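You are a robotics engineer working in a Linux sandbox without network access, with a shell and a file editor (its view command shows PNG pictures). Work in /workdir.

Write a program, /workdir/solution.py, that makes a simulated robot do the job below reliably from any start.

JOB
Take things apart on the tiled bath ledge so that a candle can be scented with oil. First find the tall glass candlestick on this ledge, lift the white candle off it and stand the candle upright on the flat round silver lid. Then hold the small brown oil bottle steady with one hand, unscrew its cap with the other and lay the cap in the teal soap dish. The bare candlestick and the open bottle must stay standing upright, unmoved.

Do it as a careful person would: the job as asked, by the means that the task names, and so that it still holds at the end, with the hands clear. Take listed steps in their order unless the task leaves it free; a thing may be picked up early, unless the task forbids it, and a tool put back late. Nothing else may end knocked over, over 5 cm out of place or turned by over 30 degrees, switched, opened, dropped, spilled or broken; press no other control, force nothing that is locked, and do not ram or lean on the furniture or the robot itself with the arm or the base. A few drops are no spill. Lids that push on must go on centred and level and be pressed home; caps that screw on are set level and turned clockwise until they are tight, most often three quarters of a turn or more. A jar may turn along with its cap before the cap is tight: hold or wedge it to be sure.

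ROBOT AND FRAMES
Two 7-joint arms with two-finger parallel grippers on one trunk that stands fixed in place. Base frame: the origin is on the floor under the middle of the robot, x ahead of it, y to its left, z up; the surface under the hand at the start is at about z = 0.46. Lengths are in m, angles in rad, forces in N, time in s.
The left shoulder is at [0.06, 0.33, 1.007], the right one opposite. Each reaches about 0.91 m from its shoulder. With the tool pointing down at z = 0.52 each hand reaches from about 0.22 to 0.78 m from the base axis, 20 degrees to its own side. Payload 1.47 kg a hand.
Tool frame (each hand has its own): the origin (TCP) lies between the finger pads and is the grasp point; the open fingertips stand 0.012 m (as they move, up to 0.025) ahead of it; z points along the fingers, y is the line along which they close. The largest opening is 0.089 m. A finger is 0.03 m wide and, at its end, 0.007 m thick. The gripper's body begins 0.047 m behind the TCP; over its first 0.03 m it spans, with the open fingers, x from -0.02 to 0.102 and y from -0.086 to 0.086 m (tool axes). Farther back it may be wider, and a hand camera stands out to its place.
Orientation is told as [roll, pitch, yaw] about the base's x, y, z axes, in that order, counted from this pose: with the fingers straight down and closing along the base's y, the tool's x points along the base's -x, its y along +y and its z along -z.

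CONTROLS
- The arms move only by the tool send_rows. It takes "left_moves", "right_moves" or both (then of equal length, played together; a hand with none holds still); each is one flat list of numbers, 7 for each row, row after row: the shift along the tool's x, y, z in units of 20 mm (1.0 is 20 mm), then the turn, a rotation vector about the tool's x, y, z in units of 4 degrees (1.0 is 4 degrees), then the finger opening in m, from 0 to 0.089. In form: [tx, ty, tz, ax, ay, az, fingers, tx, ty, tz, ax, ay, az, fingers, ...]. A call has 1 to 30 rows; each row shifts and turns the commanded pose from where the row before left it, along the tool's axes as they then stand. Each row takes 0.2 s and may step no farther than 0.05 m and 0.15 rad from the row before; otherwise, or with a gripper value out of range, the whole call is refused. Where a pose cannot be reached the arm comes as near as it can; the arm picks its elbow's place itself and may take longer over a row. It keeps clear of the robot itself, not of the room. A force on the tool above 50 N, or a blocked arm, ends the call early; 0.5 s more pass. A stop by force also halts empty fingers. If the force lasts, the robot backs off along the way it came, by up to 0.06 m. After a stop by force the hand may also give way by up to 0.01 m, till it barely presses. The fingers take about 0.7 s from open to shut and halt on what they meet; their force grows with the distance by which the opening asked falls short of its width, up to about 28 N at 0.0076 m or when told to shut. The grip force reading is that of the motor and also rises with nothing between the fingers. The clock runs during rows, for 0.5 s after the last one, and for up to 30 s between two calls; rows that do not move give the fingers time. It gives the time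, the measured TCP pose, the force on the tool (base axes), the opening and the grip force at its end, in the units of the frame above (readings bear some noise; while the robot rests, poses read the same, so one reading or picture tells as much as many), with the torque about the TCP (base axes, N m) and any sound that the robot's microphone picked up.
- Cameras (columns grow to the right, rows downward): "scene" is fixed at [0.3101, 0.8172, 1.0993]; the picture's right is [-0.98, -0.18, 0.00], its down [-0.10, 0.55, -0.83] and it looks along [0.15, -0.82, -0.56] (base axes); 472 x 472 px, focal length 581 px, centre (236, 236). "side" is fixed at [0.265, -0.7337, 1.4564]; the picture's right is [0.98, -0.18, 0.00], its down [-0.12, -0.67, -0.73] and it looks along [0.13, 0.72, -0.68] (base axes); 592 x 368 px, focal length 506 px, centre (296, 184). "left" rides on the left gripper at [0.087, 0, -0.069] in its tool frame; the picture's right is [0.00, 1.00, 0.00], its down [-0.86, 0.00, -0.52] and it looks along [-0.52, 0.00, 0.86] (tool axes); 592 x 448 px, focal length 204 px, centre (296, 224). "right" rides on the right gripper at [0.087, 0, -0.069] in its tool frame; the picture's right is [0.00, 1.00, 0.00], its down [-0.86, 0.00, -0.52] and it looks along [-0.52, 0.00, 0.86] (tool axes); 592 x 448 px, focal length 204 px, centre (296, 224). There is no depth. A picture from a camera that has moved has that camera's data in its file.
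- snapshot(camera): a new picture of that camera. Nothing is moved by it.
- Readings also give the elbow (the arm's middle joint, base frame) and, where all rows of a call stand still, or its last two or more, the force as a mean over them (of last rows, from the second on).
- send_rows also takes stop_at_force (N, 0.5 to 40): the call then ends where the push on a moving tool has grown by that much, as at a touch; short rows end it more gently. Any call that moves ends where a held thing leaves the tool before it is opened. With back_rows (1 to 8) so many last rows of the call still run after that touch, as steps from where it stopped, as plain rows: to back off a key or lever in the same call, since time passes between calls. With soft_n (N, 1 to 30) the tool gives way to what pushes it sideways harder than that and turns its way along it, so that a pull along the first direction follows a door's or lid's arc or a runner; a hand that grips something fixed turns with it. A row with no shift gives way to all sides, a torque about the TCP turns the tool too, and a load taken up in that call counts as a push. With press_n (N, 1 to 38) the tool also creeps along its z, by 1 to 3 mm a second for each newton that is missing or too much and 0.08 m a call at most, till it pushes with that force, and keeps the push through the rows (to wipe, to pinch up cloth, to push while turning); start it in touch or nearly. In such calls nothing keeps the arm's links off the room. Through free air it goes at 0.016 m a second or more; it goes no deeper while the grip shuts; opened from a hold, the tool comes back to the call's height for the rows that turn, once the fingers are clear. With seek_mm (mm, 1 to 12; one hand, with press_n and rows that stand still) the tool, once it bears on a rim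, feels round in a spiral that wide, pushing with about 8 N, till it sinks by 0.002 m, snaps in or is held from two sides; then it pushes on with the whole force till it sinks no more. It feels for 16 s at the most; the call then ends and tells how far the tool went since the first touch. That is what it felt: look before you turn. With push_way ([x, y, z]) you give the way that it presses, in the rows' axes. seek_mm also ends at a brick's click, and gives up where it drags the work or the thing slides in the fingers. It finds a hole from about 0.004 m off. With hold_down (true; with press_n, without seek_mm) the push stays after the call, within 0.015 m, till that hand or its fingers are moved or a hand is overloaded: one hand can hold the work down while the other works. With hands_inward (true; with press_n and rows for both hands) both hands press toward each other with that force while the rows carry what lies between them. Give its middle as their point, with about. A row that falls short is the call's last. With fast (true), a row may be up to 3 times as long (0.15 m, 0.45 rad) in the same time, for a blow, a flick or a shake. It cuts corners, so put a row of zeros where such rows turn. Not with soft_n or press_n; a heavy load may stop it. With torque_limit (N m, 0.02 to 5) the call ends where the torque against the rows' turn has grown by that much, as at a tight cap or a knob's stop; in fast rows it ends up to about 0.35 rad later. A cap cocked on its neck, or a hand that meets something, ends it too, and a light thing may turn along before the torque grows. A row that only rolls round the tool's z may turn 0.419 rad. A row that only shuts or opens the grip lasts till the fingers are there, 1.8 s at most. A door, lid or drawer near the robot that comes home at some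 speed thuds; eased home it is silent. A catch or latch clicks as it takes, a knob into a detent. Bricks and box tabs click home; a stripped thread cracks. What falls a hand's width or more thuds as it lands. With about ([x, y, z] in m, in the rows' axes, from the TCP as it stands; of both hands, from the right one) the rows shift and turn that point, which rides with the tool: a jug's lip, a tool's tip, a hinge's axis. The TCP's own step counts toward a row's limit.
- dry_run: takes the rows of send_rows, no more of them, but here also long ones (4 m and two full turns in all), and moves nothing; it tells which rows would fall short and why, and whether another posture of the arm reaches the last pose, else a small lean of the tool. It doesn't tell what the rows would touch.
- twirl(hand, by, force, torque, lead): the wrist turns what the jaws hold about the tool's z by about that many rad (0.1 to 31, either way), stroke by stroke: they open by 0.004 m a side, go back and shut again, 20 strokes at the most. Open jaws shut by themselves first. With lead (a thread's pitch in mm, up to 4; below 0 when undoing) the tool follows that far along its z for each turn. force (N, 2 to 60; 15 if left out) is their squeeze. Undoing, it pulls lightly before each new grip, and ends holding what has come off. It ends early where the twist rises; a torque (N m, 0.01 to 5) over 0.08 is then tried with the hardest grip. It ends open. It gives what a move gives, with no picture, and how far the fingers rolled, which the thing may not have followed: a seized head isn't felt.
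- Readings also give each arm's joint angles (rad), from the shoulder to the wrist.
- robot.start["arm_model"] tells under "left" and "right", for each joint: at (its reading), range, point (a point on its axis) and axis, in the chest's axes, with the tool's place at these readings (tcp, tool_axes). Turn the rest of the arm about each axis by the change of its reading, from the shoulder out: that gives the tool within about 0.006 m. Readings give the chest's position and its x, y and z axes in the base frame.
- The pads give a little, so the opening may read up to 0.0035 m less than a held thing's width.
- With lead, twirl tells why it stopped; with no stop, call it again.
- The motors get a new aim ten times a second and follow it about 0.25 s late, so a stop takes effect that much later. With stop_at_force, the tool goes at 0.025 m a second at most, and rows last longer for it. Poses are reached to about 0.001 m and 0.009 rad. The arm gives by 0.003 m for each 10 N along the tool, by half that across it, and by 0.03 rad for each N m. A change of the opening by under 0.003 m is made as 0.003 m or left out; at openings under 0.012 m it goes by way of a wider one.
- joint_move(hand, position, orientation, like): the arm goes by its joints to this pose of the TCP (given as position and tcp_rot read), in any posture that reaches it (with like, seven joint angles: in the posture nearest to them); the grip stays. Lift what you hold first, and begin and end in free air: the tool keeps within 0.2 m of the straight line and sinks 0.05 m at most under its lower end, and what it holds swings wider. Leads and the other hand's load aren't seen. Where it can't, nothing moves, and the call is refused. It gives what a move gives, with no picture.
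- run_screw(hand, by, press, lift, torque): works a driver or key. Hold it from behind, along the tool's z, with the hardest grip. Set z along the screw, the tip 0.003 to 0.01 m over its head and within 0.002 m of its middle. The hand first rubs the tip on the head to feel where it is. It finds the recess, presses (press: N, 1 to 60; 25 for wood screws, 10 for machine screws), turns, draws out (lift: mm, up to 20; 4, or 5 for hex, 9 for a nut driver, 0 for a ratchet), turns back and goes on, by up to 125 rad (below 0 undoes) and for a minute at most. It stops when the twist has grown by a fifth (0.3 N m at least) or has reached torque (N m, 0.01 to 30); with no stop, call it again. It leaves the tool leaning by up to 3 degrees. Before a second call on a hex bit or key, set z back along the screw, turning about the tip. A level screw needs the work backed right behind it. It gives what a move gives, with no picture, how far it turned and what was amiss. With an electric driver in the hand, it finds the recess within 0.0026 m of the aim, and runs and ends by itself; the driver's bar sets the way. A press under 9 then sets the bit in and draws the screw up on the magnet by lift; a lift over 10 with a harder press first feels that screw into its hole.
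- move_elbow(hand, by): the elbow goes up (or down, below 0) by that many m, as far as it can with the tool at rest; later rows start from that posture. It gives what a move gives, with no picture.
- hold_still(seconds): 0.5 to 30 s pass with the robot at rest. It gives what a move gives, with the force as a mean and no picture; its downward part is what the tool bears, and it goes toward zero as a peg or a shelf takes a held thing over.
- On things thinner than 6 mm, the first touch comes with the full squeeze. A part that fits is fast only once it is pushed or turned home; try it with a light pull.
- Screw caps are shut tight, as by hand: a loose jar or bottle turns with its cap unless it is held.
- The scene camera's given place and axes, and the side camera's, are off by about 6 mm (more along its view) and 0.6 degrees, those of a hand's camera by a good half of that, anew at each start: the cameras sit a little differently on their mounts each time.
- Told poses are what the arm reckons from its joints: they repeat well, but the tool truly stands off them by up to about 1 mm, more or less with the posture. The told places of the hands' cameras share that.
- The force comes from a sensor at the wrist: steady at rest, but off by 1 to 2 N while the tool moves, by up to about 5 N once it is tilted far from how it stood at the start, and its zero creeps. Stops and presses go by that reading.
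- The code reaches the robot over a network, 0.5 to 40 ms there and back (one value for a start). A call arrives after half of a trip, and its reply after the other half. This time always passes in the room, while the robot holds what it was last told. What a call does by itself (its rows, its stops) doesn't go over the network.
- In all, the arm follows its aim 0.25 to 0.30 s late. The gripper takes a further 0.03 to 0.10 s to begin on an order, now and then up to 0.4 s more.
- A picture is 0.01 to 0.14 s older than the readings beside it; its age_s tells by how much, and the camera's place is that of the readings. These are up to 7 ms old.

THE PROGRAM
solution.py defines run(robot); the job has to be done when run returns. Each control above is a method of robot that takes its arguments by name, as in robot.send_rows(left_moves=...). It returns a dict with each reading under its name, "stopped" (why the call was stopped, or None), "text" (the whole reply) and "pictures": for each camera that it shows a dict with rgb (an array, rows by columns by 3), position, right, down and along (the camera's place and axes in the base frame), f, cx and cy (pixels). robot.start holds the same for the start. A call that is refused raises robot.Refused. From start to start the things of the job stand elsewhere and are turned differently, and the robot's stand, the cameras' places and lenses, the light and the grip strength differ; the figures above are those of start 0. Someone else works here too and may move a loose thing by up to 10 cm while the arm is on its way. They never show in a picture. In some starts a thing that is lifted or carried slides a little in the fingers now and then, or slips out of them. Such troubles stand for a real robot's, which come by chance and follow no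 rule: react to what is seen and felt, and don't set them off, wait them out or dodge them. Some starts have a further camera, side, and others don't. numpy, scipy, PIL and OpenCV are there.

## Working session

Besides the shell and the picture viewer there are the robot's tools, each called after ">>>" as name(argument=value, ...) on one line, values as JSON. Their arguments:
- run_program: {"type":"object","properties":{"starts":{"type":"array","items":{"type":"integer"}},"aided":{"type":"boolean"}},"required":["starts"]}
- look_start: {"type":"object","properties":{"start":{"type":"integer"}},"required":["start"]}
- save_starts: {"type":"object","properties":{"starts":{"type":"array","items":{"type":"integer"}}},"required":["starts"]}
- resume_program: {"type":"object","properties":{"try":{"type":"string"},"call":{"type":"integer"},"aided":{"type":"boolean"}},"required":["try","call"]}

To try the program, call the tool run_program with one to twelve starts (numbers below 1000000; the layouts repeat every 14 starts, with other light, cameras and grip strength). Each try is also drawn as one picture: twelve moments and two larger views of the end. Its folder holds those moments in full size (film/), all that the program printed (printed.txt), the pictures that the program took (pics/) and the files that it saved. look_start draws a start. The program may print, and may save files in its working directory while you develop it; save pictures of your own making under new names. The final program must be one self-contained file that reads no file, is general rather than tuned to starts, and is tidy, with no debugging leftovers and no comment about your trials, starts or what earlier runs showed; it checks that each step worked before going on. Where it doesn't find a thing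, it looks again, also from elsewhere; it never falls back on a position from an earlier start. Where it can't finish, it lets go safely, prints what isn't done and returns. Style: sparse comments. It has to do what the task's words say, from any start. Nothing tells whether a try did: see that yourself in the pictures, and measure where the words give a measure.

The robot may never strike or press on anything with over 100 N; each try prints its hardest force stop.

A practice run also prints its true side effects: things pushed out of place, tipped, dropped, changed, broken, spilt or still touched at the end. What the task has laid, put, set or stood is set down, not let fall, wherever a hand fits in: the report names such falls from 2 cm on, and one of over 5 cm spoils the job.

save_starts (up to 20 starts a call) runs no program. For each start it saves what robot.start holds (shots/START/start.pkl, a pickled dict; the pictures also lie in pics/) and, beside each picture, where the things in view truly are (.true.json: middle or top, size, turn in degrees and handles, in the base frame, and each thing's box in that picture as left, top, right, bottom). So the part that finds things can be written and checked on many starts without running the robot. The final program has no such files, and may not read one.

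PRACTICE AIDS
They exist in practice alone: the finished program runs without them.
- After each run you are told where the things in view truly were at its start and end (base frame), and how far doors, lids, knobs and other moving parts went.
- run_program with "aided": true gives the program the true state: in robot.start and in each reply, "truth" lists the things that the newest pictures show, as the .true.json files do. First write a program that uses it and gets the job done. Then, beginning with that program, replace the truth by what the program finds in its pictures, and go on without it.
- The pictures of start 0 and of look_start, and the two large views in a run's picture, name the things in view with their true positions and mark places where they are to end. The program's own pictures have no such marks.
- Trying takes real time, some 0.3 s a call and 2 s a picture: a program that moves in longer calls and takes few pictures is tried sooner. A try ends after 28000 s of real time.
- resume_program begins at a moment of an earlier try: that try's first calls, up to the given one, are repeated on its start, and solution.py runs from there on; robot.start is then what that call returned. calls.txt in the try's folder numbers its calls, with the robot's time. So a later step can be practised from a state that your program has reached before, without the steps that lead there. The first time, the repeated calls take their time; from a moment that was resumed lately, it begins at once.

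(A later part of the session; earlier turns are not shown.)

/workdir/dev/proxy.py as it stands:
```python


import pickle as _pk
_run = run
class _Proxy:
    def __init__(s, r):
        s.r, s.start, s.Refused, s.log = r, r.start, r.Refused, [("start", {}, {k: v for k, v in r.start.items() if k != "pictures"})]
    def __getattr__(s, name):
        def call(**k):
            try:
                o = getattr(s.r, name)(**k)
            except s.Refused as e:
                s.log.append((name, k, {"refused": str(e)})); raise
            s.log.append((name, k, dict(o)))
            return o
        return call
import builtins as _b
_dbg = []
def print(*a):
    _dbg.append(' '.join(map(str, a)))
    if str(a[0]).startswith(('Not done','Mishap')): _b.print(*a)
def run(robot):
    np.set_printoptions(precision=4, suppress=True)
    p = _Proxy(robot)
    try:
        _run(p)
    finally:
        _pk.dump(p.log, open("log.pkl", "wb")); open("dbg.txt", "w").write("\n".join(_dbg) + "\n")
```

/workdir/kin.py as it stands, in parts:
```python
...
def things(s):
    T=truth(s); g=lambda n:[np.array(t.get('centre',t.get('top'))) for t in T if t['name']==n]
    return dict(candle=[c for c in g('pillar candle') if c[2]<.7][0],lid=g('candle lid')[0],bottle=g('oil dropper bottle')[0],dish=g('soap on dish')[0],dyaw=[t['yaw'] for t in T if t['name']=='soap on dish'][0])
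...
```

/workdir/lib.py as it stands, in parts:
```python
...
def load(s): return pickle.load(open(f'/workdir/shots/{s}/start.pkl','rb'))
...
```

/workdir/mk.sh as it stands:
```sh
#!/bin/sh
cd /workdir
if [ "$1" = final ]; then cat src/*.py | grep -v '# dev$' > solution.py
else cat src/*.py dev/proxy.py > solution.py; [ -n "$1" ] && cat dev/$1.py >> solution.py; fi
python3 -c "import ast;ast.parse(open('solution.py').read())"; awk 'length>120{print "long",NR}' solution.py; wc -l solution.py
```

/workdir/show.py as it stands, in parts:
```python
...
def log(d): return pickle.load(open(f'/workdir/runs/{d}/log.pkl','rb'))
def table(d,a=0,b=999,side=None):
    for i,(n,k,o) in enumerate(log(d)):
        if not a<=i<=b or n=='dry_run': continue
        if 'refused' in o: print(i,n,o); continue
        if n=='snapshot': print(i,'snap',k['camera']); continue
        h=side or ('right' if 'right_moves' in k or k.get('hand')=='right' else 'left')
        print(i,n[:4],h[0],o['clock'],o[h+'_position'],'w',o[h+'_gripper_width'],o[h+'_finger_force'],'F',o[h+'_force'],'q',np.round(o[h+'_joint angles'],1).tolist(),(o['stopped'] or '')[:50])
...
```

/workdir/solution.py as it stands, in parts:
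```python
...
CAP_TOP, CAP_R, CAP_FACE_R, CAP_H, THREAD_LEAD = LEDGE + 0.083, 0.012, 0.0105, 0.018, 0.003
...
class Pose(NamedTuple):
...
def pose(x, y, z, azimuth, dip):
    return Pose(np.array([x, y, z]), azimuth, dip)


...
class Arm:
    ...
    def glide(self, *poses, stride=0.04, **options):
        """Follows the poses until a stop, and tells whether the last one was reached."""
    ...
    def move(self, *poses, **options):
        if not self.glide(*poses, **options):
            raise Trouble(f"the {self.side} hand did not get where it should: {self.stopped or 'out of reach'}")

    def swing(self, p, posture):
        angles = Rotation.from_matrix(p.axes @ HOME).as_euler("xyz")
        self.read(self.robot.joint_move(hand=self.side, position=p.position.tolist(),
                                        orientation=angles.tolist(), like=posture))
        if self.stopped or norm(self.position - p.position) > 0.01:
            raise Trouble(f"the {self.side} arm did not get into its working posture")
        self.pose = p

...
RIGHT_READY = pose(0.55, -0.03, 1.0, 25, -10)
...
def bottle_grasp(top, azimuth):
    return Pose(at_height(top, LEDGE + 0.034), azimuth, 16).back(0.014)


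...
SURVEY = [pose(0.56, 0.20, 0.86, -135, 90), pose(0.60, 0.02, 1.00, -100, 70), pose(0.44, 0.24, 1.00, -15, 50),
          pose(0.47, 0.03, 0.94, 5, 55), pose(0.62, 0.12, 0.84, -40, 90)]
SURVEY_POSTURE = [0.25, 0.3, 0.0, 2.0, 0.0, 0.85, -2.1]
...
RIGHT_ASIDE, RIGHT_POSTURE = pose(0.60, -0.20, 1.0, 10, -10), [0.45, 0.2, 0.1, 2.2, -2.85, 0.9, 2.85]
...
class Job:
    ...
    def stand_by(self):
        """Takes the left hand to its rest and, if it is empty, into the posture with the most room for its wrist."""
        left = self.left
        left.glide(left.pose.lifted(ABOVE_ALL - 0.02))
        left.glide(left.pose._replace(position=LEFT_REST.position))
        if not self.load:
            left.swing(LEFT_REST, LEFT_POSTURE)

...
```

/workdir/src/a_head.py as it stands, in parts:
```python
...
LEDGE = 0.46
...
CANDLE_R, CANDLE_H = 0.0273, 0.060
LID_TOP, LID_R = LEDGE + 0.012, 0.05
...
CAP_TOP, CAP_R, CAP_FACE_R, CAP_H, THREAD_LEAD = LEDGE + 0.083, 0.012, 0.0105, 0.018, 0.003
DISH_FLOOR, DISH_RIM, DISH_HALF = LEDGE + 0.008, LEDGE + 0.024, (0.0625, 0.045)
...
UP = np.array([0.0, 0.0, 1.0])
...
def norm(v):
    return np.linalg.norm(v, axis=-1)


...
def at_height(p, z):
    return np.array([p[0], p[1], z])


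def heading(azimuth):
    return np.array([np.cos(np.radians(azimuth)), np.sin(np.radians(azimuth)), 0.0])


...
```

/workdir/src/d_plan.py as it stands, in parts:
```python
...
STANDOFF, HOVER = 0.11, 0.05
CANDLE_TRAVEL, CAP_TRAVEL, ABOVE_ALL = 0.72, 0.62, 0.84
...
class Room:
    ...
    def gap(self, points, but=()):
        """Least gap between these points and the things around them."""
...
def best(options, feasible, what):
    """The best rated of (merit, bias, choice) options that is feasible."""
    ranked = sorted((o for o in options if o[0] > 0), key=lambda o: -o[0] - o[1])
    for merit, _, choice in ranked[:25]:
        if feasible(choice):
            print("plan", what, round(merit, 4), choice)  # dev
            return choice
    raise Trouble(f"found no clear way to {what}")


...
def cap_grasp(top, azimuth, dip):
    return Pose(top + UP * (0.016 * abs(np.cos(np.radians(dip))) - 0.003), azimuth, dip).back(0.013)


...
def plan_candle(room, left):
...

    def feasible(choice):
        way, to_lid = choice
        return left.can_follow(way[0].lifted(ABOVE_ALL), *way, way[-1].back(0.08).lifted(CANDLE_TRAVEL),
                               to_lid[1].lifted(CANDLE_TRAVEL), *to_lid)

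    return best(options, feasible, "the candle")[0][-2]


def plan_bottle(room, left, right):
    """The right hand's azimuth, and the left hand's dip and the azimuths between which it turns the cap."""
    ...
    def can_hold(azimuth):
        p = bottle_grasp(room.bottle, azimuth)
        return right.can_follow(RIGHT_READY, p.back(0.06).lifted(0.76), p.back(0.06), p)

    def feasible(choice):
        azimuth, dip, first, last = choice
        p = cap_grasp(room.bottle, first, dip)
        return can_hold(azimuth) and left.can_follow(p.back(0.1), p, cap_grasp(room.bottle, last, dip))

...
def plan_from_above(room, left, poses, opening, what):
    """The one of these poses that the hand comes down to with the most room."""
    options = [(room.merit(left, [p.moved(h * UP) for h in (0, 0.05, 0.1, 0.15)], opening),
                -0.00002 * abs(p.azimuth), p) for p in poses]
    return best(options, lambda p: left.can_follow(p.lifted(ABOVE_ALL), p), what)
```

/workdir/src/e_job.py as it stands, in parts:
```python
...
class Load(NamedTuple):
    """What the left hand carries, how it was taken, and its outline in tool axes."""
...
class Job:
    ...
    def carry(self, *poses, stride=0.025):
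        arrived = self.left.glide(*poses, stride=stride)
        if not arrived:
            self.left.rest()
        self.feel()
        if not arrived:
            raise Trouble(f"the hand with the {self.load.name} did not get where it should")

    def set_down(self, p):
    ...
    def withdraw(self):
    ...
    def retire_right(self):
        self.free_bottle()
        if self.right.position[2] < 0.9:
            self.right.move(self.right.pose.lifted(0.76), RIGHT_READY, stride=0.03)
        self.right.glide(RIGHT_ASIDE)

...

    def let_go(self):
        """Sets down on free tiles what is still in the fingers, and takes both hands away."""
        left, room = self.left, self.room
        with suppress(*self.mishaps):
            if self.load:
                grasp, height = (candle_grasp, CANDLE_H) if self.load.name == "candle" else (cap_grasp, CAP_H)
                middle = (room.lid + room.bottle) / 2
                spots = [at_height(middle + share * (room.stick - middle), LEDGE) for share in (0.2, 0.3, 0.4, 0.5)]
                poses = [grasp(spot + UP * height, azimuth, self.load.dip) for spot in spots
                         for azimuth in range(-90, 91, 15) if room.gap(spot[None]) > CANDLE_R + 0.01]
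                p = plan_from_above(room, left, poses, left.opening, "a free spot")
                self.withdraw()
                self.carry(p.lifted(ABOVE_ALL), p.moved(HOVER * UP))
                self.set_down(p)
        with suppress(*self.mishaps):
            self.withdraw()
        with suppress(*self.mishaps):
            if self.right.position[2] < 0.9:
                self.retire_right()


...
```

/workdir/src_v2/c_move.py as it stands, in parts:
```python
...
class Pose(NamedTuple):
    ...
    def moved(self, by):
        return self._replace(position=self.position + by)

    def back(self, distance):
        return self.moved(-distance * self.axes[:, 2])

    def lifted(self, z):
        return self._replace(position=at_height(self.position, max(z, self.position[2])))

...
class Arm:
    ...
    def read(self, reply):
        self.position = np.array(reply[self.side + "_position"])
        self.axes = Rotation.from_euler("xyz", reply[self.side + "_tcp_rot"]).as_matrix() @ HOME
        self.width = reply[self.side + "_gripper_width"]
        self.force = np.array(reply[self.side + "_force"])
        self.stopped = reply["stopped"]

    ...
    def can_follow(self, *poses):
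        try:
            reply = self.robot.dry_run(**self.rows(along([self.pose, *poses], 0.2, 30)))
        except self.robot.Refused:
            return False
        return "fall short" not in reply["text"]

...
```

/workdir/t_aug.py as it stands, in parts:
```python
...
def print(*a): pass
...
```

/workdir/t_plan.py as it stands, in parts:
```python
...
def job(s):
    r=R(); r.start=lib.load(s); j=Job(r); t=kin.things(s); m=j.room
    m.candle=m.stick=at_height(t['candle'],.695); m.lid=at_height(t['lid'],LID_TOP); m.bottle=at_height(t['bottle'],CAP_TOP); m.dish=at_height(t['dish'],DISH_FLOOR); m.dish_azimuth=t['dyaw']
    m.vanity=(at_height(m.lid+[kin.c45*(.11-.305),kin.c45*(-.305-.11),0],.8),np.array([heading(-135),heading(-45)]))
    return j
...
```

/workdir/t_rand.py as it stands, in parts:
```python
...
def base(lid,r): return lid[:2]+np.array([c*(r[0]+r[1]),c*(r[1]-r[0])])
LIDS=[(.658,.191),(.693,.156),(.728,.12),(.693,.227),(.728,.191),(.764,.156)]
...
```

```bash
cd /workdir && grep -n -A1 -B2 "bottle" runs/020_start9809/dbg.txt | head -50; tail -3 runs/020_start9809/dbg.txt; for d in 019_start415 017_start303; do grep "plan the bottle" runs/$d/dbg.txt; done; python3 - <<'E'
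from show import *
for d in ('020_start9809','019_start415','017_start303'):
    print(d)
    n=0
    for i,(nm,k,o) in enumerate(log(d)):
        if nm=='dry_run' and 'right_moves' in k and n<7: n+=1; print(i,o.get('text',o)[:330].replace('\n',' '))
E
tail -3 runs/020_start8405/dbg.txt
```

```text
1-find candle 5 None [ 0.7378 -0.0805  0.695 ]
2-find lid 5 None [0.7286 0.1876 0.472 ]
3:find bottle 5 None [0.5796 0.139  0.543 ]
4-find dish 5 None [0.504 0.23  0.468]
--
13-find candle 1 [0.729  0.1921 0.532 ] [0.7303 0.193  0.532 ]
14-find lid 1 [0.729  0.1921 0.472 ] [0.7287 0.192  0.472 ]
15:find bottle 1 [0.5796 0.139  0.543 ] [0.5811 0.1371 0.543 ]
16:Mishap: found no clear way to the bottle
17-find dish 3 [0.504 0.23  0.468] [0.506 0.23  0.468]
18-find lid 3 [0.7287 0.192  0.472 ] [0.7303 0.1885 0.472 ]
19-find candle 3 [0.7303 0.193  0.532 ] [0.7323 0.1894 0.532 ]
20:find bottle 3 [0.5811 0.1371 0.543 ] [0.5803 0.14   0.543 ]
21:find bottle 1 [0.5803 0.14   0.543 ] [0.5801 0.1379 0.543 ]
22:Mishap: found no clear way to the bottle
23-find dish 3 [0.506 0.23  0.468] [0.506 0.228 0.468]
24-find lid 3 [0.7303 0.1885 0.472 ] [0.7304 0.1883 0.472 ]
25-find candle 3 [0.7323 0.1894 0.532 ] [0.7327 0.1886 0.532 ]
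26:find bottle 3 [0.5801 0.1379 0.543 ] [0.5806 0.1392 0.543 ]
27:find bottle 1 [0.5806 0.1392 0.543 ] [0.5801 0.1373 0.543 ]
28:plan the bottle 0.0124 (15, 90, -15, 45)
29:find bottle 1 [0.5801 0.1373 0.543 ] [0.5787 0.1398 0.543 ]
30:find bottle 1 [0.5787 0.1398 0.543 ] [0.5786 0.1402 0.543 ]
31-pull [-2.3 -4.9] 0.0232
plan a free spot 0.0245 Pose(position=array([0.6712, 0.1164, 0.488 ]), azimuth=30, dip=90)
touch stopped in row 1 [-0.0001  0.0011 -0.0019] [ 0.2 -0.1  0.1]
Not done: unscrew the cap and lay it in the dish; make sure of the result (faked loss of dish).
plan the bottle 0.0114 (15, 90, -15, 45)
plan the bottle 0.0239 (35, 90, 5, 65)
020_start9809
51 right hand would fall short: row 2, 3, 4, 5, 6 (row 2: joint 5, 7 at its end (1 is at the shoulder); short by 0.087 m and 0.262 rad; another posture of the arm reaches the last pose)
52 right hand would fall short: row 2, 3, 4, 5, 6 (row 2: joint 5, 7 at its end (1 is at the shoulder); short by 0.076 m and 0.227 rad; another posture of the arm reaches the last pose)
53 right hand would fall short: row 2, 3, 4, 5, 6 (row 2: joint 5, 7 at its end (1 is at the shoulder); short by 0.065 m and 0.157 rad; another posture of the arm reaches the last pose)
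71 right hand would fall short: row 2, 3, 4, 5, 6 (row 2: joint 5, 7 at its end (1 is at the shoulder); short by 0.087 m and 0.262 rad; another posture of the arm reaches the last pose)
72 right hand would fall short: row 2, 3, 4, 5, 6 (row 2: joint 5, 7 at its end (1 is at the shoulder); short by 0.077 m and 0.209 rad; another posture of the arm reaches the last pose)
90 right hand would fall short: row 2, 3, 4, 5, 6 (row 2: joint 5, 7 at its end (1 is at the shoulder); short by 0.087 m and 0.262 rad; another posture of the arm reaches the last pose)
91 right hand would fall short: row 2, 3, 4, 5, 6 (row 2: joint 5, 7 at its end (1 is at the shoulder); short by 0.076 m and 0.227 rad; another posture of the arm reaches the last pose)
019_start415
51 right hand would fall short: row 2, 3, 4, 5, 6 (row 2: joint 5, 7 at its end (1 is at the shoulder); short by 0.087 m and 0.262 rad; another posture of the arm reaches the last pose)
52 right hand would fall short: row 2, 3, 4, 5, 6 (row 2: joint 5, 7 at its end (1 is at the shoulder); short by 0.077 m and 0.209 rad; another posture of the arm reaches the last pose)
53 every row is in reach
017_start303
51 right hand would fall short: row 2, 3, 4, 5, 6 (row 2: joint 5, 7 at its end (1 is at the shoulder); short by 0.076 m and 0.227 rad; another posture of the arm reaches the last pose)
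52 right hand would fall short: row 2, 3, 4, 5, 6 (row 2: joint 5, 7 at its end (1 is at the shoulder); short by 0.055 m and 0.14 rad; another posture of the arm reaches the last pose)
53 right hand would fall short: row 2, 3, 4, 5, 6 (row 2: joint 5, 7 at its end (1 is at the shoulder); short by 0.087 m and 0.262 rad; another posture of the arm reaches the last pose)
54 right hand would fall short: row 2, 3, 4, 5, 6 (row 2: joint 5, 7 at its end (1 is at the shoulder); short by 0.011 m and 0.035 rad; another posture of the arm reaches the last pose)
55 every row is in reach
Mishap: faked loss of lid
Mishap: faked loss of lid
Not done: stand the candle on the lid; unscrew the cap and lay it in the dish; make sure of the result (faked loss of lid).
```

```bash
cd /workdir && python3 - <<'E'
def sub(p,*pairs):
    s=open(p).read()
    for a,b in pairs:
        assert s.count(a)==1,(p,a,s.count(a))
        s=s.replace(a,b)
    open(p,'w').write(s)
sub('src/d_plan.py',
('''    ranked = sorted((o for o in options if o[0] > 0), key=lambda o: -o[0] - o[1])
    for merit, _, choice in ranked[:25]:
        if feasible(choice):
''','''    for merit, _, choice in sorted(options, key=lambda o: -o[0] - o[1]):
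        if merit > 0 and feasible(choice):
'''),
('''    def feasible(choice):
        azimuth, dip, first, last = choice
        p = cap_grasp(room.bottle, first, dip)
        return can_hold(azimuth) and left.can_follow(p.back(0.1), p, cap_grasp(room.bottle, last, dip))

    return best(options, feasible, "the bottle")
''','''    @lru_cache(maxsize=None)
    def can_turn(dip, first, last):
        p = cap_grasp(room.bottle, first, dip)
        return left.can_follow(p.back(0.1), p, cap_grasp(room.bottle, last, dip))

    return best(options, lambda choice: can_hold(choice[0]) and can_turn(*choice[1:]), "the bottle")
'''))
sub('src/e_job.py',
('''    def let_go(self):
        """Sets down on free tiles what is still in the fingers, and takes both hands away."""
        left, room = self.left, self.room
        with suppress(*self.mishaps):
            if self.load:
                grasp, height = (candle_grasp, CANDLE_H) if self.load.name == "candle" else (cap_grasp, CAP_H)
                middle = (room.lid + room.bottle) / 2
                spots = [at_height(middle + share * (room.stick - middle), LEDGE) for share in (0.2, 0.3, 0.4, 0.5)]
                poses = [grasp(spot + UP * height, azimuth, self.load.dip) for spot in spots
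                         for azimuth in range(-90, 91, 15) if room.gap(spot[None]) > CANDLE_R + 0.01]
                p = plan_from_above(room, left, poses, left.opening, "a free spot")
                self.withdraw()
                self.carry(p.lifted(ABOVE_ALL), p.moved(HOVER * UP))
                self.set_down(p)
        with suppress(*self.mishaps):
            self.withdraw()
        with suppress(*self.mishaps):
            if self.right.position[2] < 0.9:
                self.retire_right()
''','''    def put_aside(self):
        """Sets down what is in the fingers on free tiles between the other things."""
        left, room = self.left, self.room
        grasp, height = (candle_grasp, CANDLE_H) if self.load.name == "candle" else (cap_grasp, CAP_H)
        lines = [((room.lid + room.bottle) / 2, room.stick), (room.lid, room.dish), (room.lid, room.bottle)]
        spots = [at_height(a + share * (b - a), LEDGE) for a, b in lines for share in (0.3, 0.4, 0.5, 0.6)]
        poses = [grasp(spot + UP * height, azimuth, self.load.dip) for spot in spots
                 if room.gap(spot[None]) > CANDLE_R + 0.01 for azimuth in range(-90, 91, 15)]
        p = plan_from_above(room, left, poses, left.opening, "a free spot")
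        self.carry(p.lifted(ABOVE_ALL), p.moved(HOVER * UP))
        self.set_down(p)

    def let_go(self):
        """Empties both hands and takes them away."""
        with suppress(*self.mishaps):
            self.withdraw()
        with suppress(*self.mishaps):
            if self.right.position[2] < 0.9:
                self.retire_right()
        with suppress(*self.mishaps):
            if self.load:
                self.put_aside()
                self.withdraw()
'''))
E
cat > t13.py <<'E'
from t_plan import *
for s in range(14):
    o=[]
    for name,dip,op in (('candle',30,.076),('candle',50,.076),('cap',90,.036),('cap',110,.036)):
        j=job(s); j.load=Load(name,.05,dip,[]); j.left.opening=op; j.carry=j.set_down=lambda *a:None
        if name=='cap': j.room.candle=j.room.lid+UP*CANDLE_H
        try: j.put_aside(); o.append((float(last[2]),last[3].azimuth))
        except Trouble: o.append(None)
    builtins.print(s,o)
E
python3 t13.py; grep -h "plan the bottle" runs/01[379]*/dbg.txt | sed 's/.*(/(/' | sort | uniq -c
```

```text
0 [(0.0299, -60), (0.0335, -45), (0.0372, -45), (0.0324, 15)]
1 [(0.0278, 60), (0.0358, -90), (0.0414, 0), (0.0422, 90)]
2 [(0.04, -15), (0.0418, -15), (0.0401, 0), (0.0371, 90)]
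3 [None, None, (0.0304, 0), (0.015, 45)]
4 [(0.0402, -15), (0.0422, 0), (0.0389, 0), (0.0346, 90)]
5 [(0.0286, -60), (0.0402, -45), (0.0373, 15), (0.0348, 90)]
6 [(0.0404, 30), (0.0423, 45), (0.0291, 0), (0.0243, 90)]
7 [(0.0415, 45), (0.0443, 60), (0.0419, 75), (0.0384, 90)]
8 [(0.0403, 0), (0.0411, 0), (0.0404, 15), (0.0198, 90)]
9 [(0.0401, 0), (0.041, 0), (0.0304, 0), (0.0235, 75)]
10 [None, None, (0.0402, -30), (0.0381, -45)]
11 [(0.0394, 30), (0.0418, -60), (0.0291, 0), None]
12 [(0.0243, -15), (0.0369, -15), (0.0244, 0), None]
13 [None, None, (0.0338, -45), (0.0345, -15)]
      1 (10, 100, -5, 55)
      1 (10, 90, -20, 40)
      2 (15, 90, -15, 45)
      1 (20, 90, -10, 50)
     22 (25, 90, -5, 55)
      1 (30, 90, 0, 60)
      2 (35, 110, 70, 100)
      2 (35, 90, 5, 65)
```

```bash
cd /workdir && python3 - <<'E'
p='src/e_job.py'; s=open(p).read()
a='''        lines = [((room.lid + room.bottle) / 2, room.stick), (room.lid, room.dish), (room.lid, room.bottle)]
        spots = [at_height(a + share * (b - a), LEDGE) for a, b in lines for share in (0.3, 0.4, 0.5, 0.6)]
'''
b='''        ends = [room.dish, (room.dish + room.bottle) / 2, room.bottle, (room.bottle + room.stick) / 2]
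        spots = [at_height(room.lid + share * (end - room.lid), LEDGE)
                 for end in ends for share in np.linspace(0.45, 1, 7)]
'''
assert a in s; open(p,'w').write(s.replace(a,b))
E
python3 t13.py; ./mk.sh fake | tail -1
```

```text
0 [(0.0226, -60), (0.0267, -60), (0.0364, -45), (0.0321, 90)]
1 [(0.0416, -30), (0.0417, -30), (0.0418, 0), (0.0403, 75)]
2 [(0.0415, 15), (0.0417, 15), (0.0424, -15), (0.042, 75)]
3 [(0.0208, -75), (0.0332, -90), (0.04, 30), (0.0401, 90)]
4 [(0.0412, 0), (0.0421, 15), (0.0416, -15), (0.0424, 90)]
5 [(0.0314, -75), (0.0403, -60), (0.0357, 15), (0.0353, 60)]
6 [(0.0451, -15), (0.0463, -60), (0.0433, -15), (0.0421, 75)]
7 [(0.047, -30), (0.047, -45), (0.0441, -15), (0.0421, 45)]
8 [(0.0422, 30), (0.0407, 30), (0.0443, 0), (0.0416, 90)]
9 [(0.0402, 15), (0.0402, 15), (0.034, 30), (0.0367, 90)]
10 [(0.0414, -30), (0.0416, -30), (0.0406, -30), (0.0372, -45)]
11 [(0.0469, -30), (0.0465, -45), (0.0429, 0), (0.0425, 90)]
12 [(0.0386, 15), (0.0358, 15), (0.0253, 15), (0.0199, 90)]
13 [None, None, (0.0374, -45), (0.0323, -15)]
1155 solution.py
```

```bash
cd /workdir && python3 - <<'E'
p='src/e_job.py'; s=open(p).read()
a='''        ends = [room.dish, (room.dish + room.bottle) / 2, room.bottle, (room.bottle + room.stick) / 2]
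        spots = [at_height(room.lid + share * (end - room.lid), LEDGE)
                 for end in ends for share in np.linspace(0.45, 1, 7)]
'''
b='''        spots = [at_height(room.lid, LEDGE) + r * heading(a) for r in (0.10, 0.13) for a in range(90, 251, 20)]
'''
assert a in s; s=s.replace(a,b).replace("on free tiles between the other things.","on free tiles at the near side of the lid."); open(p,'w').write(s)
E
python3 t13.py; ./mk.sh fake | tail -1
```

```text
0 [(0.0468, -60), (0.047, -60), (0.0464, 90), (0.047, 90)]
1 [(0.0468, -60), (0.0458, -60), (0.0441, 15), (0.0441, 90)]
2 [(0.0257, 30), (0.0408, 0), (0.0408, -15), (0.0328, -90)]
3 [(0.0361, -60), (0.0417, -90), (0.0405, 0), (0.0421, 90)]
4 [(0.046, -60), (0.0467, -75), (0.0438, 60), (0.0434, 75)]
5 [(0.0468, -60), (0.0467, -60), (0.0459, 90), (0.046, 90)]
6 [(0.0462, -15), (0.0467, -30), (0.0441, 15), (0.0437, 75)]
7 [(0.047, -30), (0.047, -30), (0.0459, 90), (0.044, 90)]
8 [(0.0419, -45), (0.0448, 60), (0.0423, 0), (0.0414, 90)]
9 [(0.0469, -45), (0.047, -60), (0.0438, 0), (0.0447, 90)]
10 [(0.0447, -30), (0.0452, -45), (0.0441, 15), (0.0437, 90)]
11 [(0.047, -30), (0.047, -30), (0.0441, 15), (0.0437, 75)]
12 [(0.0426, -30), (0.0434, -30), (0.0331, 0), (0.0174, 90)]
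13 [(0.0358, -75), (0.0429, 45), (0.0441, 45), (0.0426, 90)]
1153 solution.py
```

>>> run_program(starts=[8405,8413,9809], aided=true)

```text
start 8405: the program ran to its end; ended at 144 s after 104 calls; force stops 0; side effects: none; picture: runs/021_start8405/film.png
truly, at the start (base frame, m): pillar candle middle [0.619, 0.048, 0.666], turned -173.0 degrees; candle lid middle [0.693, 0.156, 0.466], turned -45.0 degrees; oil dropper bottle middle [0.544, 0.106, 0.5], turned -45.0 degrees; soap on dish top [0.473, 0.221, 0.47], turned -133.0 degrees; tall glass candlestick middle [0.619, 0.048, 0.548], turned -173.0 degrees; silk rose middle [0.724, -0.024, 0.559], turned -45.0 degrees; leaf sprig middle [0.776, 0.013, 0.57], turned -45.0 degrees; lid middle [0.728, -0.445, 0.848], turned -125.0 degrees; clay mask jar middle [0.728, -0.445, 0.825], turned -125.0 degrees; silk rose middle [0.798, -0.073, 0.553], turned -45.0 degrees; lid middle [0.544, 0.106, 0.534], turned -45.0 degrees; silk rose middle [0.812, 0.039, 0.56], turned -45.0 degrees; soap dish middle [0.473, 0.221, 0.472], turned -133.0 degrees
truly, at the end (base frame, m): pillar candle middle [0.652, 0.276, 0.491], turned 151.0 degrees; candle lid middle [0.693, 0.156, 0.466], turned -45.0 degrees; oil dropper bottle middle [0.544, 0.106, 0.5], turned -45.0 degrees; soap on dish top [0.473, 0.221, 0.47], turned -133.0 degrees; tall glass candlestick middle [0.619, 0.048, 0.548], turned -173.0 degrees; lid middle [0.728, -0.445, 0.848], turned -125.0 degrees; clay mask jar middle [0.728, -0.445, 0.825], turned -125.0 degrees; stylus middle [0.611, -0.582, 0.805], turned -37.0 degrees; makeup brush middle [0.711, -0.548, 0.816], turned -41.0 degrees; first table drawer middle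 [0.509, -0.486, 0.682], slid to 0.0 (shut 0.0, open 0.34); lid middle [0.544, 0.106, 0.534], turned -45.0 degrees; soap dish middle [0.473, 0.221, 0.472], turned -133.0 degrees; tablet middle [0.499, -0.739, 0.805], turned -137.0 degrees; hand towel middle [0.942, -0.308, 0.986], its own corners [[1.004, -0.23, 0.828], [0.854, -0.362, 0.831], [0.884, -0.39, 0.829], [1.025, -0.248, 0.836]], 9% lying open
truly, parts that move: first table drawer slides from 0 (shut) to 340 (open) mm: 0 at the start, 0 to 0 on the way, 0 at the end
scenario 6
Mishap: faked loss of lid
Mishap: faked loss of lid
Mishap: faked loss of lid
Mishap: faked loss of lid
Mishap: faked loss of lid
Mishap: faked loss of lid
Not done: stand the candle on the lid; unscrew the cap and lay it in the dish; make sure of the result (faked loss of lid).

start 8413: the program ran to its end; ended at 144 s after 104 calls; force stops 0; side effects: none; picture: runs/021_start8413/film.png
truly, at the start (base frame, m): pillar candle middle [0.515, -0.008, 0.666], turned -30.0 degrees; candle lid middle [0.658, 0.191, 0.466], turned -45.0 degrees; oil dropper bottle middle [0.509, 0.141, 0.5], turned -45.0 degrees; soap on dish top [0.523, 0.269, 0.47], turned 166.0 degrees; tall glass candlestick middle [0.515, -0.008, 0.548], turned -30.0 degrees; lid middle [0.509, 0.141, 0.534], turned -45.0 degrees; silk rose middle [0.689, 0.012, 0.559], turned -45.0 degrees; leaf sprig middle [0.741, 0.048, 0.57], turned -45.0 degrees; lid middle [0.693, -0.41, 0.848], turned -125.0 degrees; clay mask jar middle [0.693, -0.41, 0.825], turned -125.0 degrees; soap dish middle [0.523, 0.269, 0.472], turned 166.0 degrees; silk rose middle [0.763, -0.038, 0.553], turned -45.0 degrees; silk rose middle [0.777,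 0.074, 0.56], turned -45.0 degrees; first table drawer middle [0.474, -0.45, 0.682], slid to 0.0 (shut 0.0, open 0.34)
truly, at the end (base frame, m): pillar candle middle [0.656, 0.318, 0.491], turned 54.0 degrees; candle lid middle [0.658, 0.191, 0.466], turned -45.0 degrees; oil dropper bottle middle [0.509, 0.141, 0.5], turned -45.0 degrees; soap on dish top [0.523, 0.269, 0.47], turned 166.0 degrees; tall glass candlestick middle [0.515, -0.008, 0.548], turned -30.0 degrees; lid middle [0.693, -0.41, 0.848], turned -125.0 degrees; clay mask jar middle [0.693, -0.41, 0.825], turned -125.0 degrees; stylus middle [0.576, -0.547, 0.805], turned -37.0 degrees; makeup brush middle [0.675, -0.513, 0.816], turned -41.0 degrees; lid middle [0.509, 0.141, 0.534], turned -45.0 degrees; first table drawer middle [0.474, -0.45, 0.682], slid to 0.0 (shut 0.0, open 0.34); soap dish middle [0.523, 0.269, 0.472], turned 166.0 degrees; tablet middle [0.463, -0.704, 0.805], turned -137.0 degrees; hand towel middle [0.906, -0.273, 0.986], its own corners [[0.968, -0.194, 0.828], [0.818, -0.327, 0.831], [0.848, -0.354, 0.829], [0.99, -0.212, 0.836]], 9% lying open; leaf sprig middle [0.84, 0.157, 0.563], turned -45.0 degrees; leaf sprig middle [0.741, 0.048, 0.57], turned -45.0 degrees
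truly, parts that move: first table drawer slides from 0 (shut) to 340 (open) mm: 0 at the start, 0 to 0 on the way, 0 at the end
scenario 6
Mishap: faked loss of lid
Mishap: faked loss of lid
Mishap: faked loss of lid
Mishap: faked loss of lid
Mishap: faked loss of lid
Mishap: faked loss of lid
Not done: stand the candle on the lid; unscrew the cap and lay it in the dish; make sure of the result (faked loss of lid).

start 9809: the program ran to its end; ended at 263 s after 201 calls; force stops 0; side effects: none; picture: runs/021_start9809/film.png
truly, at the start (base frame, m): pillar candle middle [0.737, -0.076, 0.666], turned -45.0 degrees; candle lid middle [0.728, 0.191, 0.466], turned -45.0 degrees; oil dropper bottle middle [0.58, 0.141, 0.5], turned -45.0 degrees; soap on dish top [0.505, 0.231, 0.47], turned -27.0 degrees; tall glass candlestick middle [0.737, -0.076, 0.548], turned -45.0 degrees; tablet middle [0.534, -0.704, 0.805], turned -137.0 degrees; stylus middle [0.646, -0.547, 0.805], turned -37.0 degrees; makeup brush middle [0.746, -0.513, 0.816], turned -41.0 degrees; first table drawer middle [0.545, -0.45, 0.682], slid to 0.0 (shut 0.0, open 0.34); charging stand middle [0.852, -0.739, 0.869], turned -135.0 degrees; candle lighter middle [0.38, -0.865, 0.81], turned -45.0 degrees; lid middle [0.764, -0.41, 0.848], turned -125.0 degrees; clay mask jar middle [0.764, -0.41, 0.825], turned -125.0 degrees; candle snuffer middle [0.327, -0.921, 0.824], turned -42.0 degrees; charging stand plug middle [0.875, -0.875, 1.0], turned -135.0 degrees; hairbrush middle [0.959, -0.568, 0.82], turned -42.0 degrees
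truly, at the end (base frame, m): pillar candle middle [0.731, 0.191, 0.503], turned -20.0 degrees; candle lid middle [0.728, 0.191, 0.466], turned -45.0 degrees; oil dropper bottle middle [0.581, 0.139, 0.5], turned -48.0 degrees; soap on dish top [0.505, 0.231, 0.47], turned -27.0 degrees; tall glass candlestick middle [0.737, -0.076, 0.548], turned -45.0 degrees; lid middle [0.764, -0.41, 0.848], turned -125.0 degrees; clay mask jar middle [0.764, -0.41, 0.825], turned -125.0 degrees; hand towel middle [0.977, -0.273, 0.986], its own corners [[1.039, -0.194, 0.828], [0.889, -0.327, 0.831], [0.919, -0.354, 0.829], [1.06, -0.212, 0.836]], 9% lying open; soap dish middle [0.505, 0.231, 0.472], turned -27.0 degrees; lid middle [0.622, 0.262, 0.469], turned -140.0 degrees; stylus middle [0.646, -0.547, 0.805], turned -37.0 degrees; first table drawer middle [0.545, -0.45, 0.682], slid to 0.0 (shut 0.0, open 0.34); jar candle middle [0.728, 0.403, 0.499], turned 3.0 degrees; makeup brush middle [0.746, -0.513, 0.816], turned -41.0 degrees
truly, parts that move: first table drawer slides from 0 (shut) to 340 (open) mm: 0 at the start, 0 to 0 on the way, 0 at the end
scenario 7
Mishap: faked loss of dish
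Mishap: faked loss of dish
Mishap: faked loss of dish
Mishap: faked loss of dish
Mishap: faked loss of dish
Mishap: faked loss of dish
Not done: unscrew the cap and lay it in the dish; make sure of the result (faked loss of dish).
```

```bash
cd /workdir && cat src/*.py | grep -v '# dev$' > solution.py && cat >> solution.py <<'E'


def run(robot):
    import json
    job = Job(robot); left, right = job.left, job.right
    right.move(right.pose.lifted(1.0), pose(0.52, -0.40, 1.05, -180, 90))
    left.move(left.pose.lifted(0.9)); left.swing(SURVEY[0], SURVEY_POSTURE)
    for p in SURVEY[1:]: left.glide(p)
    job.stand_by()
    right.move(pose(0.52, -0.15, 1.0, -180, 90)); right.swing(RIGHT_READY, RIGHT_POSTURE)
    out = {}
    for lid in [(.658,.191),(.693,.156),(.728,.12),(.693,.227),(.728,.191),(.764,.156),(.622,.227),(.658,.262),(.658,.12),(.728,.262)]:
        b = np.array([lid[0] - .149, lid[1] - .05, CAP_TOP]); ok = []
        left.glide(Pose(at_height(b, 0.74) + 0.16 * heading(100), 0, 90))
        for az in range(-10, 61, 5):
            p = bottle_grasp(b, az)
            if right.can_follow(RIGHT_READY, p.back(0.06).lifted(0.76), p.back(0.06), p): ok.append(az)
        turn = {}
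        for dip in (90, 100, 110):
            turn[dip] = [f for f in range(-40, 101, 20) if left.can_follow(cap_grasp(b, f, dip).back(0.1), cap_grasp(b, f, dip), cap_grasp(b, f + 30, dip))]
        out[str(lid)] = ok, turn
        print(lid, ok[:1], ok[-1:], len(ok), {d: (v[:1], v[-1:], len(v)) for d, v in turn.items()})
    json.dump(out, open("limits.json", "w"))
E
```

```text
(no output)
```

>>> run_program(starts=[0], aided=true)

```text
start 0: the program ran to its end; ended at 61 s after 412 calls; force stops 0; side effects: none; picture: runs/022_start0/film.png
truly, at the start (base frame, m): pillar candle middle [0.533, -0.016, 0.666], turned 20.0 degrees; candle lid middle [0.658, 0.191, 0.466], turned -45.0 degrees; oil dropper bottle middle [0.509, 0.141, 0.5], turned -45.0 degrees; soap on dish top [0.431, 0.24, 0.47], turned -177.0 degrees; tall glass candlestick middle [0.533, -0.016, 0.548], turned 20.0 degrees; silk rose middle [0.689, 0.012, 0.559], turned -45.0 degrees; leaf sprig middle [0.741, 0.048, 0.57], turned -45.0 degrees; silk rose middle [0.763, -0.038, 0.553], turned -45.0 degrees; lid middle [0.509, 0.141, 0.534], turned -45.0 degrees; silk rose middle [0.777, 0.074, 0.56], turned -45.0 degrees; lid middle [0.693, -0.41, 0.848], turned -125.0 degrees; clay mask jar middle [0.693, -0.41, 0.825], turned -125.0 degrees; soap dish middle [0.431, 0.24, 0.472], turned -177.0 degrees; hand towel middle [0.906, -0.273, 0.986], its own corners [[0.968, -0.194, 0.828], [0.818, -0.327, 0.831], [0.848, -0.354, 0.829], [0.99, -0.212, 0.836]], 9% lying open; silk rose middle [0.81, 0.133, 0.551], turned -45.0 degrees
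truly, at the end (base frame, m): pillar candle middle [0.533, -0.016, 0.666], turned 20.0 degrees; candle lid middle [0.658, 0.191, 0.466], turned -45.0 degrees; oil dropper bottle middle [0.509, 0.141, 0.5], turned -45.0 degrees; soap on dish top [0.431, 0.24, 0.47], turned -177.0 degrees; tall glass candlestick middle [0.533, -0.016, 0.548], turned 20.0 degrees; lid middle [0.509, 0.141, 0.534], turned -45.0 degrees; jar candle middle [0.705, 0.476, 0.499], turned 119.0 degrees; soap dish middle [0.431, 0.24, 0.472], turned -177.0 degrees; leaf sprig middle [0.84, 0.157, 0.563], turned -45.0 degrees; silk rose middle [0.81, 0.133, 0.551], turned -45.0 degrees; silk rose middle [0.861, 0.194, 0.548], turned -45.0 degrees; leaf sprig middle [0.741, 0.048, 0.57], turned -45.0 degrees; silk rose middle [0.777, 0.074, 0.56], turned -45.0 degrees; silk rose middle [0.88, 0.163, 0.549], turned -45.0 degrees; silk rose middle [0.689, 0.012, 0.559], turned -45.0 degrees; leaf sprig middle [0.948, 0.284, 0.549], turned -45.0 degrees
truly, parts that move: first table drawer slides from 0 (shut) to 340 (open) mm: 0 at the start, 0 to 0 on the way, 0 at the end
(0.658, 0.191) [-10] [40] 8 {90: ([-40], [100], 8), 100: ([-40], [100], 8), 110: ([-40], [100], 8)}
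(0.693, 0.156) [-10] [35] 10 {90: ([-40], [100], 8), 100: ([-40], [100], 8), 110: ([-40], [100], 8)}
(0.728, 0.12) [-10] [30] 9 {90: ([-40], [100], 8), 100: ([-40], [100], 8), 110: ([-40], [100], 8)}
(0.693, 0.227) [0] [40] 9 {90: ([-40], [100], 8), 100: ([-40], [100], 8), 110: ([-40], [100], 8)}
(0.728, 0.191) [-5] [35] 9 {90: ([-40], [100], 8), 100: ([-40], [100], 8), 110: ([-40], [100], 8)}
(0.764, 0.156) [-5] [35] 9 {90: ([-40], [100], 8), 100: ([-40], [100], 8), 110: ([-40], [100], 7)}
(0.622, 0.227) [35] [45] 3 {90: ([-40], [100], 8), 100: ([-40], [100], 8), 110: ([-40], [100], 8)}
(0.658, 0.262) [10] [45] 8 {90: ([-40], [100], 8), 100: ([-40], [100], 8), 110: ([-40], [100], 8)}
(0.658, 0.12) [-10] [35] 7 {90: ([-40], [100], 8), 100: ([-40], [100], 8), 110: ([-40], [100], 8)}
(0.728, 0.262) [20] [40] 5 {90: ([-40], [100], 8), 100: ([-40], [100], 8), 110: ([-40], [100], 8)}
```

```bash
cd /workdir && python3 -c "
import json
for k,v in json.load(open('runs/022_start0/limits.json')).items(): print(k,v[0])"; ls runs/022_start0; sed -n 14,30p runs/022_start0/calls.txt | cut -c1-200; python3 - <<'E'
from show import *
import glob,os,collections
c=collections.Counter()
for d in sorted(glob.glob('runs/01[3579]*')+glob.glob('runs/02[01]*')):
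    d=os.path.basename(d)
    for i,(nm,k,o) in enumerate(log(d)):
        if nm=='dry_run' and 'every row' not in o.get('text',''): c[(int(d.split('start')[1])%14,o.get('text','refused')[:95])]+=1
for k,v in sorted(c.items()): print(v,*k)
E
python3 show.py "table('019_start406',48,66,'right')" | grep -v snap | cut -c1-140
```

```text
(0.658, 0.191) [-10, 10, 15, 20, 25, 30, 35, 40]
(0.693, 0.156) [-10, -5, 0, 5, 10, 15, 20, 25, 30, 35]
(0.728, 0.12) [-10, -5, 0, 5, 10, 15, 20, 25, 30]
(0.693, 0.227) [0, 5, 10, 15, 20, 25, 30, 35, 40]
(0.728, 0.191) [-5, 0, 5, 10, 15, 20, 25, 30, 35]
(0.764, 0.156) [-5, 0, 5, 10, 15, 20, 25, 30, 35]
(0.622, 0.227) [35, 40, 45]
(0.658, 0.262) [10, 15, 20, 25, 30, 35, 40, 45]
(0.658, 0.12) [-10, 10, 15, 20, 25, 30, 35]
(0.728, 0.262) [20, 25, 30, 35, 40]
calls.txt
film
film.png
limits.json
pics
printed.txt
solution.py
14 33.9 s dry_run
15 34.0 s dry_run
16 34.0 s dry_run
17 34.0 s dry_run
18 34.1 s dry_run
19 34.1 s dry_run
20 34.1 s dry_run
21 34.2 s dry_run
22 34.2 s dry_run
23 34.2 s dry_run
24 34.3 s dry_run
25 34.3 s dry_run
26 34.4 s dry_run
27 34.4 s dry_run
28 34.4 s dry_run
29 34.5 s dry_run
30 34.5 s dry_run
1 2 left hand would fall short: row 13, 14, 15 (row 13: the arm would meet the robot's body; short 
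1 2 left hand would fall short: row 14, 15, 16 (row 14: the arm would meet the robot's body; short 
3 5 right hand would fall short: row 2, 3, 4, 5, 6 (row 2: joint 5, 7 at its end (1 is at the shoul
2 5 right hand would fall short: row 4, 5, 6 (row 4: joint 5, 7 at its end (1 is at the shoulder); 
21 9 right hand would fall short: row 2, 3, 4, 5, 6 (row 2: joint 5, 7 at its end (1 is at the shoul
1 9 right hand would fall short: row 4, 5, 6 (row 4: joint 5, 7 at its end (1 is at the shoulder); 
48 send r 77.9 [0.5501, -0.0295, 1.0005] w 0.0888 0.1 F [-4.7, 3.5, -0.4] q [0.4, 0.1, 0.2, 2.5, -3.0, 1.2, 3.0] 
49 hold r 78.9 [0.55, -0.0297, 1.0005] w 0.0888 0.0 F [-4.6, 3.3, -0.5] q [0.4, 0.1, 0.2, 2.5, -3.0, 1.2, 3.0] 
53 send r 84.2 [0.4448, 0.1126, 0.5151] w 0.06 0.1 F [-3.2, 2.4, 0.2] q [0.8, 1.5, 0.3, 1.7, -2.7, 1.4, 2.9] 
54 send r 86.1 [0.4451, 0.1125, 0.5156] w 0.06 0.0 F [-3.0, 2.6, 0.2] q [0.8, 1.5, 0.3, 1.7, -2.7, 1.4, 2.9] 
55 hold r 87.1 [0.4451, 0.1125, 0.5156] w 0.06 0.0 F [-3.0, 2.6, 0.3] q [0.8, 1.5, 0.3, 1.7, -2.7, 1.4, 2.9] 
57 send r 88.7 [0.498, 0.135, 0.4981] w 0.06 0.2 F [-3.2, 2.6, 0.2] q [0.7, 1.6, 0.2, 1.4, -2.8, 1.2, 2.8] 
58 send r 91.1 [0.4984, 0.1352, 0.4988] w 0.0313 27.4 F [-3.4, 2.1, 2.7] q [0.7, 1.6, 0.2, 1.4, -2.8, 1.2, 2.8] 
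59 send r 93.8 [0.4984, 0.1352, 0.4988] w 0.0313 27.5 F [-3.2, 2.2, 3.5] q [0.7, 1.6, 0.2, 1.4, -2.8, 1.2, 2.8] 
60 hold r 94.8 [0.4984, 0.1352, 0.4988] w 0.0313 28.0 F [-3.1, 2.3, 3.6] q [0.7, 1.6, 0.2, 1.4, -2.8, 1.2, 2.8] 
62 send r 97.1 [0.4984, 0.1352, 0.4988] w 0.0313 28.2 F [-3.3, 2.2, 3.9] q [0.7, 1.6, 0.2, 1.4, -2.8, 1.2, 2.8] 
63 send r 97.8 [0.4984, 0.1352, 0.4988] w 0.0313 27.7 F [-3.1, 2.5, 3.6] q [0.7, 1.6, 0.2, 1.4, -2.8, 1.2, 2.8] 
64 send r 98.5 [0.4984, 0.1352, 0.4988] w 0.0313 27.3 F [-3.4, 2.1, 4.0] q [0.7, 1.6, 0.2, 1.4, -2.8, 1.2, 2.8] 
65 send r 99.5 [0.4984, 0.1351, 0.4988] w 0.0313 27.9 F [-3.2, 2.0, 3.6] q [0.7, 1.6, 0.2, 1.4, -2.8, 1.2, 2.8] 
66 send r 102.4 [0.4984, 0.1352, 0.4988] w 0.0313 27.3 F [-3.2, 2.0, 3.9] q [0.7, 1.6, 0.2, 1.4, -2.8, 1.2, 2.8] 
```

```bash
cd /workdir && cat > t_rand3.py <<'E'
from t_rand import *
import json
LIM={eval(k):v[0] for k,v in json.load(open('runs/022_start0/limits.json')).items()}
def one2(k):
    g=np.random.default_rng(k); j=job(0); m=j.room
    L=LIDS if k<1000 else [l for l in LIM if l not in LIDS]
    key=L[g.integers(len(L))]; lid=np.array(key+(LID_TOP,))
    j.right.can_follow=lambda *p: p[-1].azimuth in LIM[key]
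    while 1:
        s=np.array([g.uniform(-.02,.1),g.uniform(-.265,-.11)]); d=np.array([g.uniform(-.21,-.12),g.uniform(-.15,-.02)])
        if norm(s-[-.07,-.141])>.09 and norm(d-[-.07,-.141])>.11 and norm(d)>.13: break
    m.lid=lid; m.candle=m.stick=at_height(base(lid,s),.695); m.bottle=at_height(base(lid,[-.07,-.141]),CAP_TOP); m.dish=at_height(base(lid,d),DISH_FLOOR); m.dish_azimuth=g.uniform(0,180)
    m.vanity=(at_height(m.lid+[c*(.11-.305),c*(-.305-.11),0],.8),np.array([heading(-135),heading(-45)]))
    m.candle=m.lid+UP*CANDLE_H
    try: r=plan_bottle(m,j.left,j.right); return k,lid[:2],s,d,round(m.dish_azimuth),float(last[2]),r
    except Trouble as t: return k,lid[:2],s,d,round(m.dish_azimuth),-1,None
if __name__=='__main__':
    np.set_printoptions(precision=3,suppress=True)
    with Pool(2) as P: R=P.map(one2,range(int(sys.argv[1]),int(sys.argv[2])))
    builtins.print(len(R),'failed',sum(r[5]<0 for r in R),'tight',sum(0<r[5]<.005 for r in R))
    for r in [r for r in R if r[5]<.005][:14]: builtins.print(*r)
E
OMP_NUM_THREADS=1 python3 t_rand3.py 0 300;  OMP_NUM_THREADS=1 python3 t_rand3.py 1000 1100 | head -6
```

```text
300 failed 1 tight 0
257 [0.728 0.191] [ 0.021 -0.111] [-0.152 -0.025] 8 -1 None
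100 failed 8 tight 1
1001 [0.728 0.262] [ 0.01  -0.189] [-0.191 -0.103] 164 0.0034 (30, 110, 30, 90)
1017 [0.728 0.262] [-0.002 -0.218] [-0.13  -0.045] 59 -1 None
1035 [0.622 0.227] [ 0.012 -0.22 ] [-0.15  -0.059] 161 -1 None
1042 [0.728 0.262] [-0.018 -0.229] [-0.13  -0.034] 12 -1 None
1046 [0.622 0.227] [ 0.018 -0.199] [-0.195 -0.035] 132 -1 None
```

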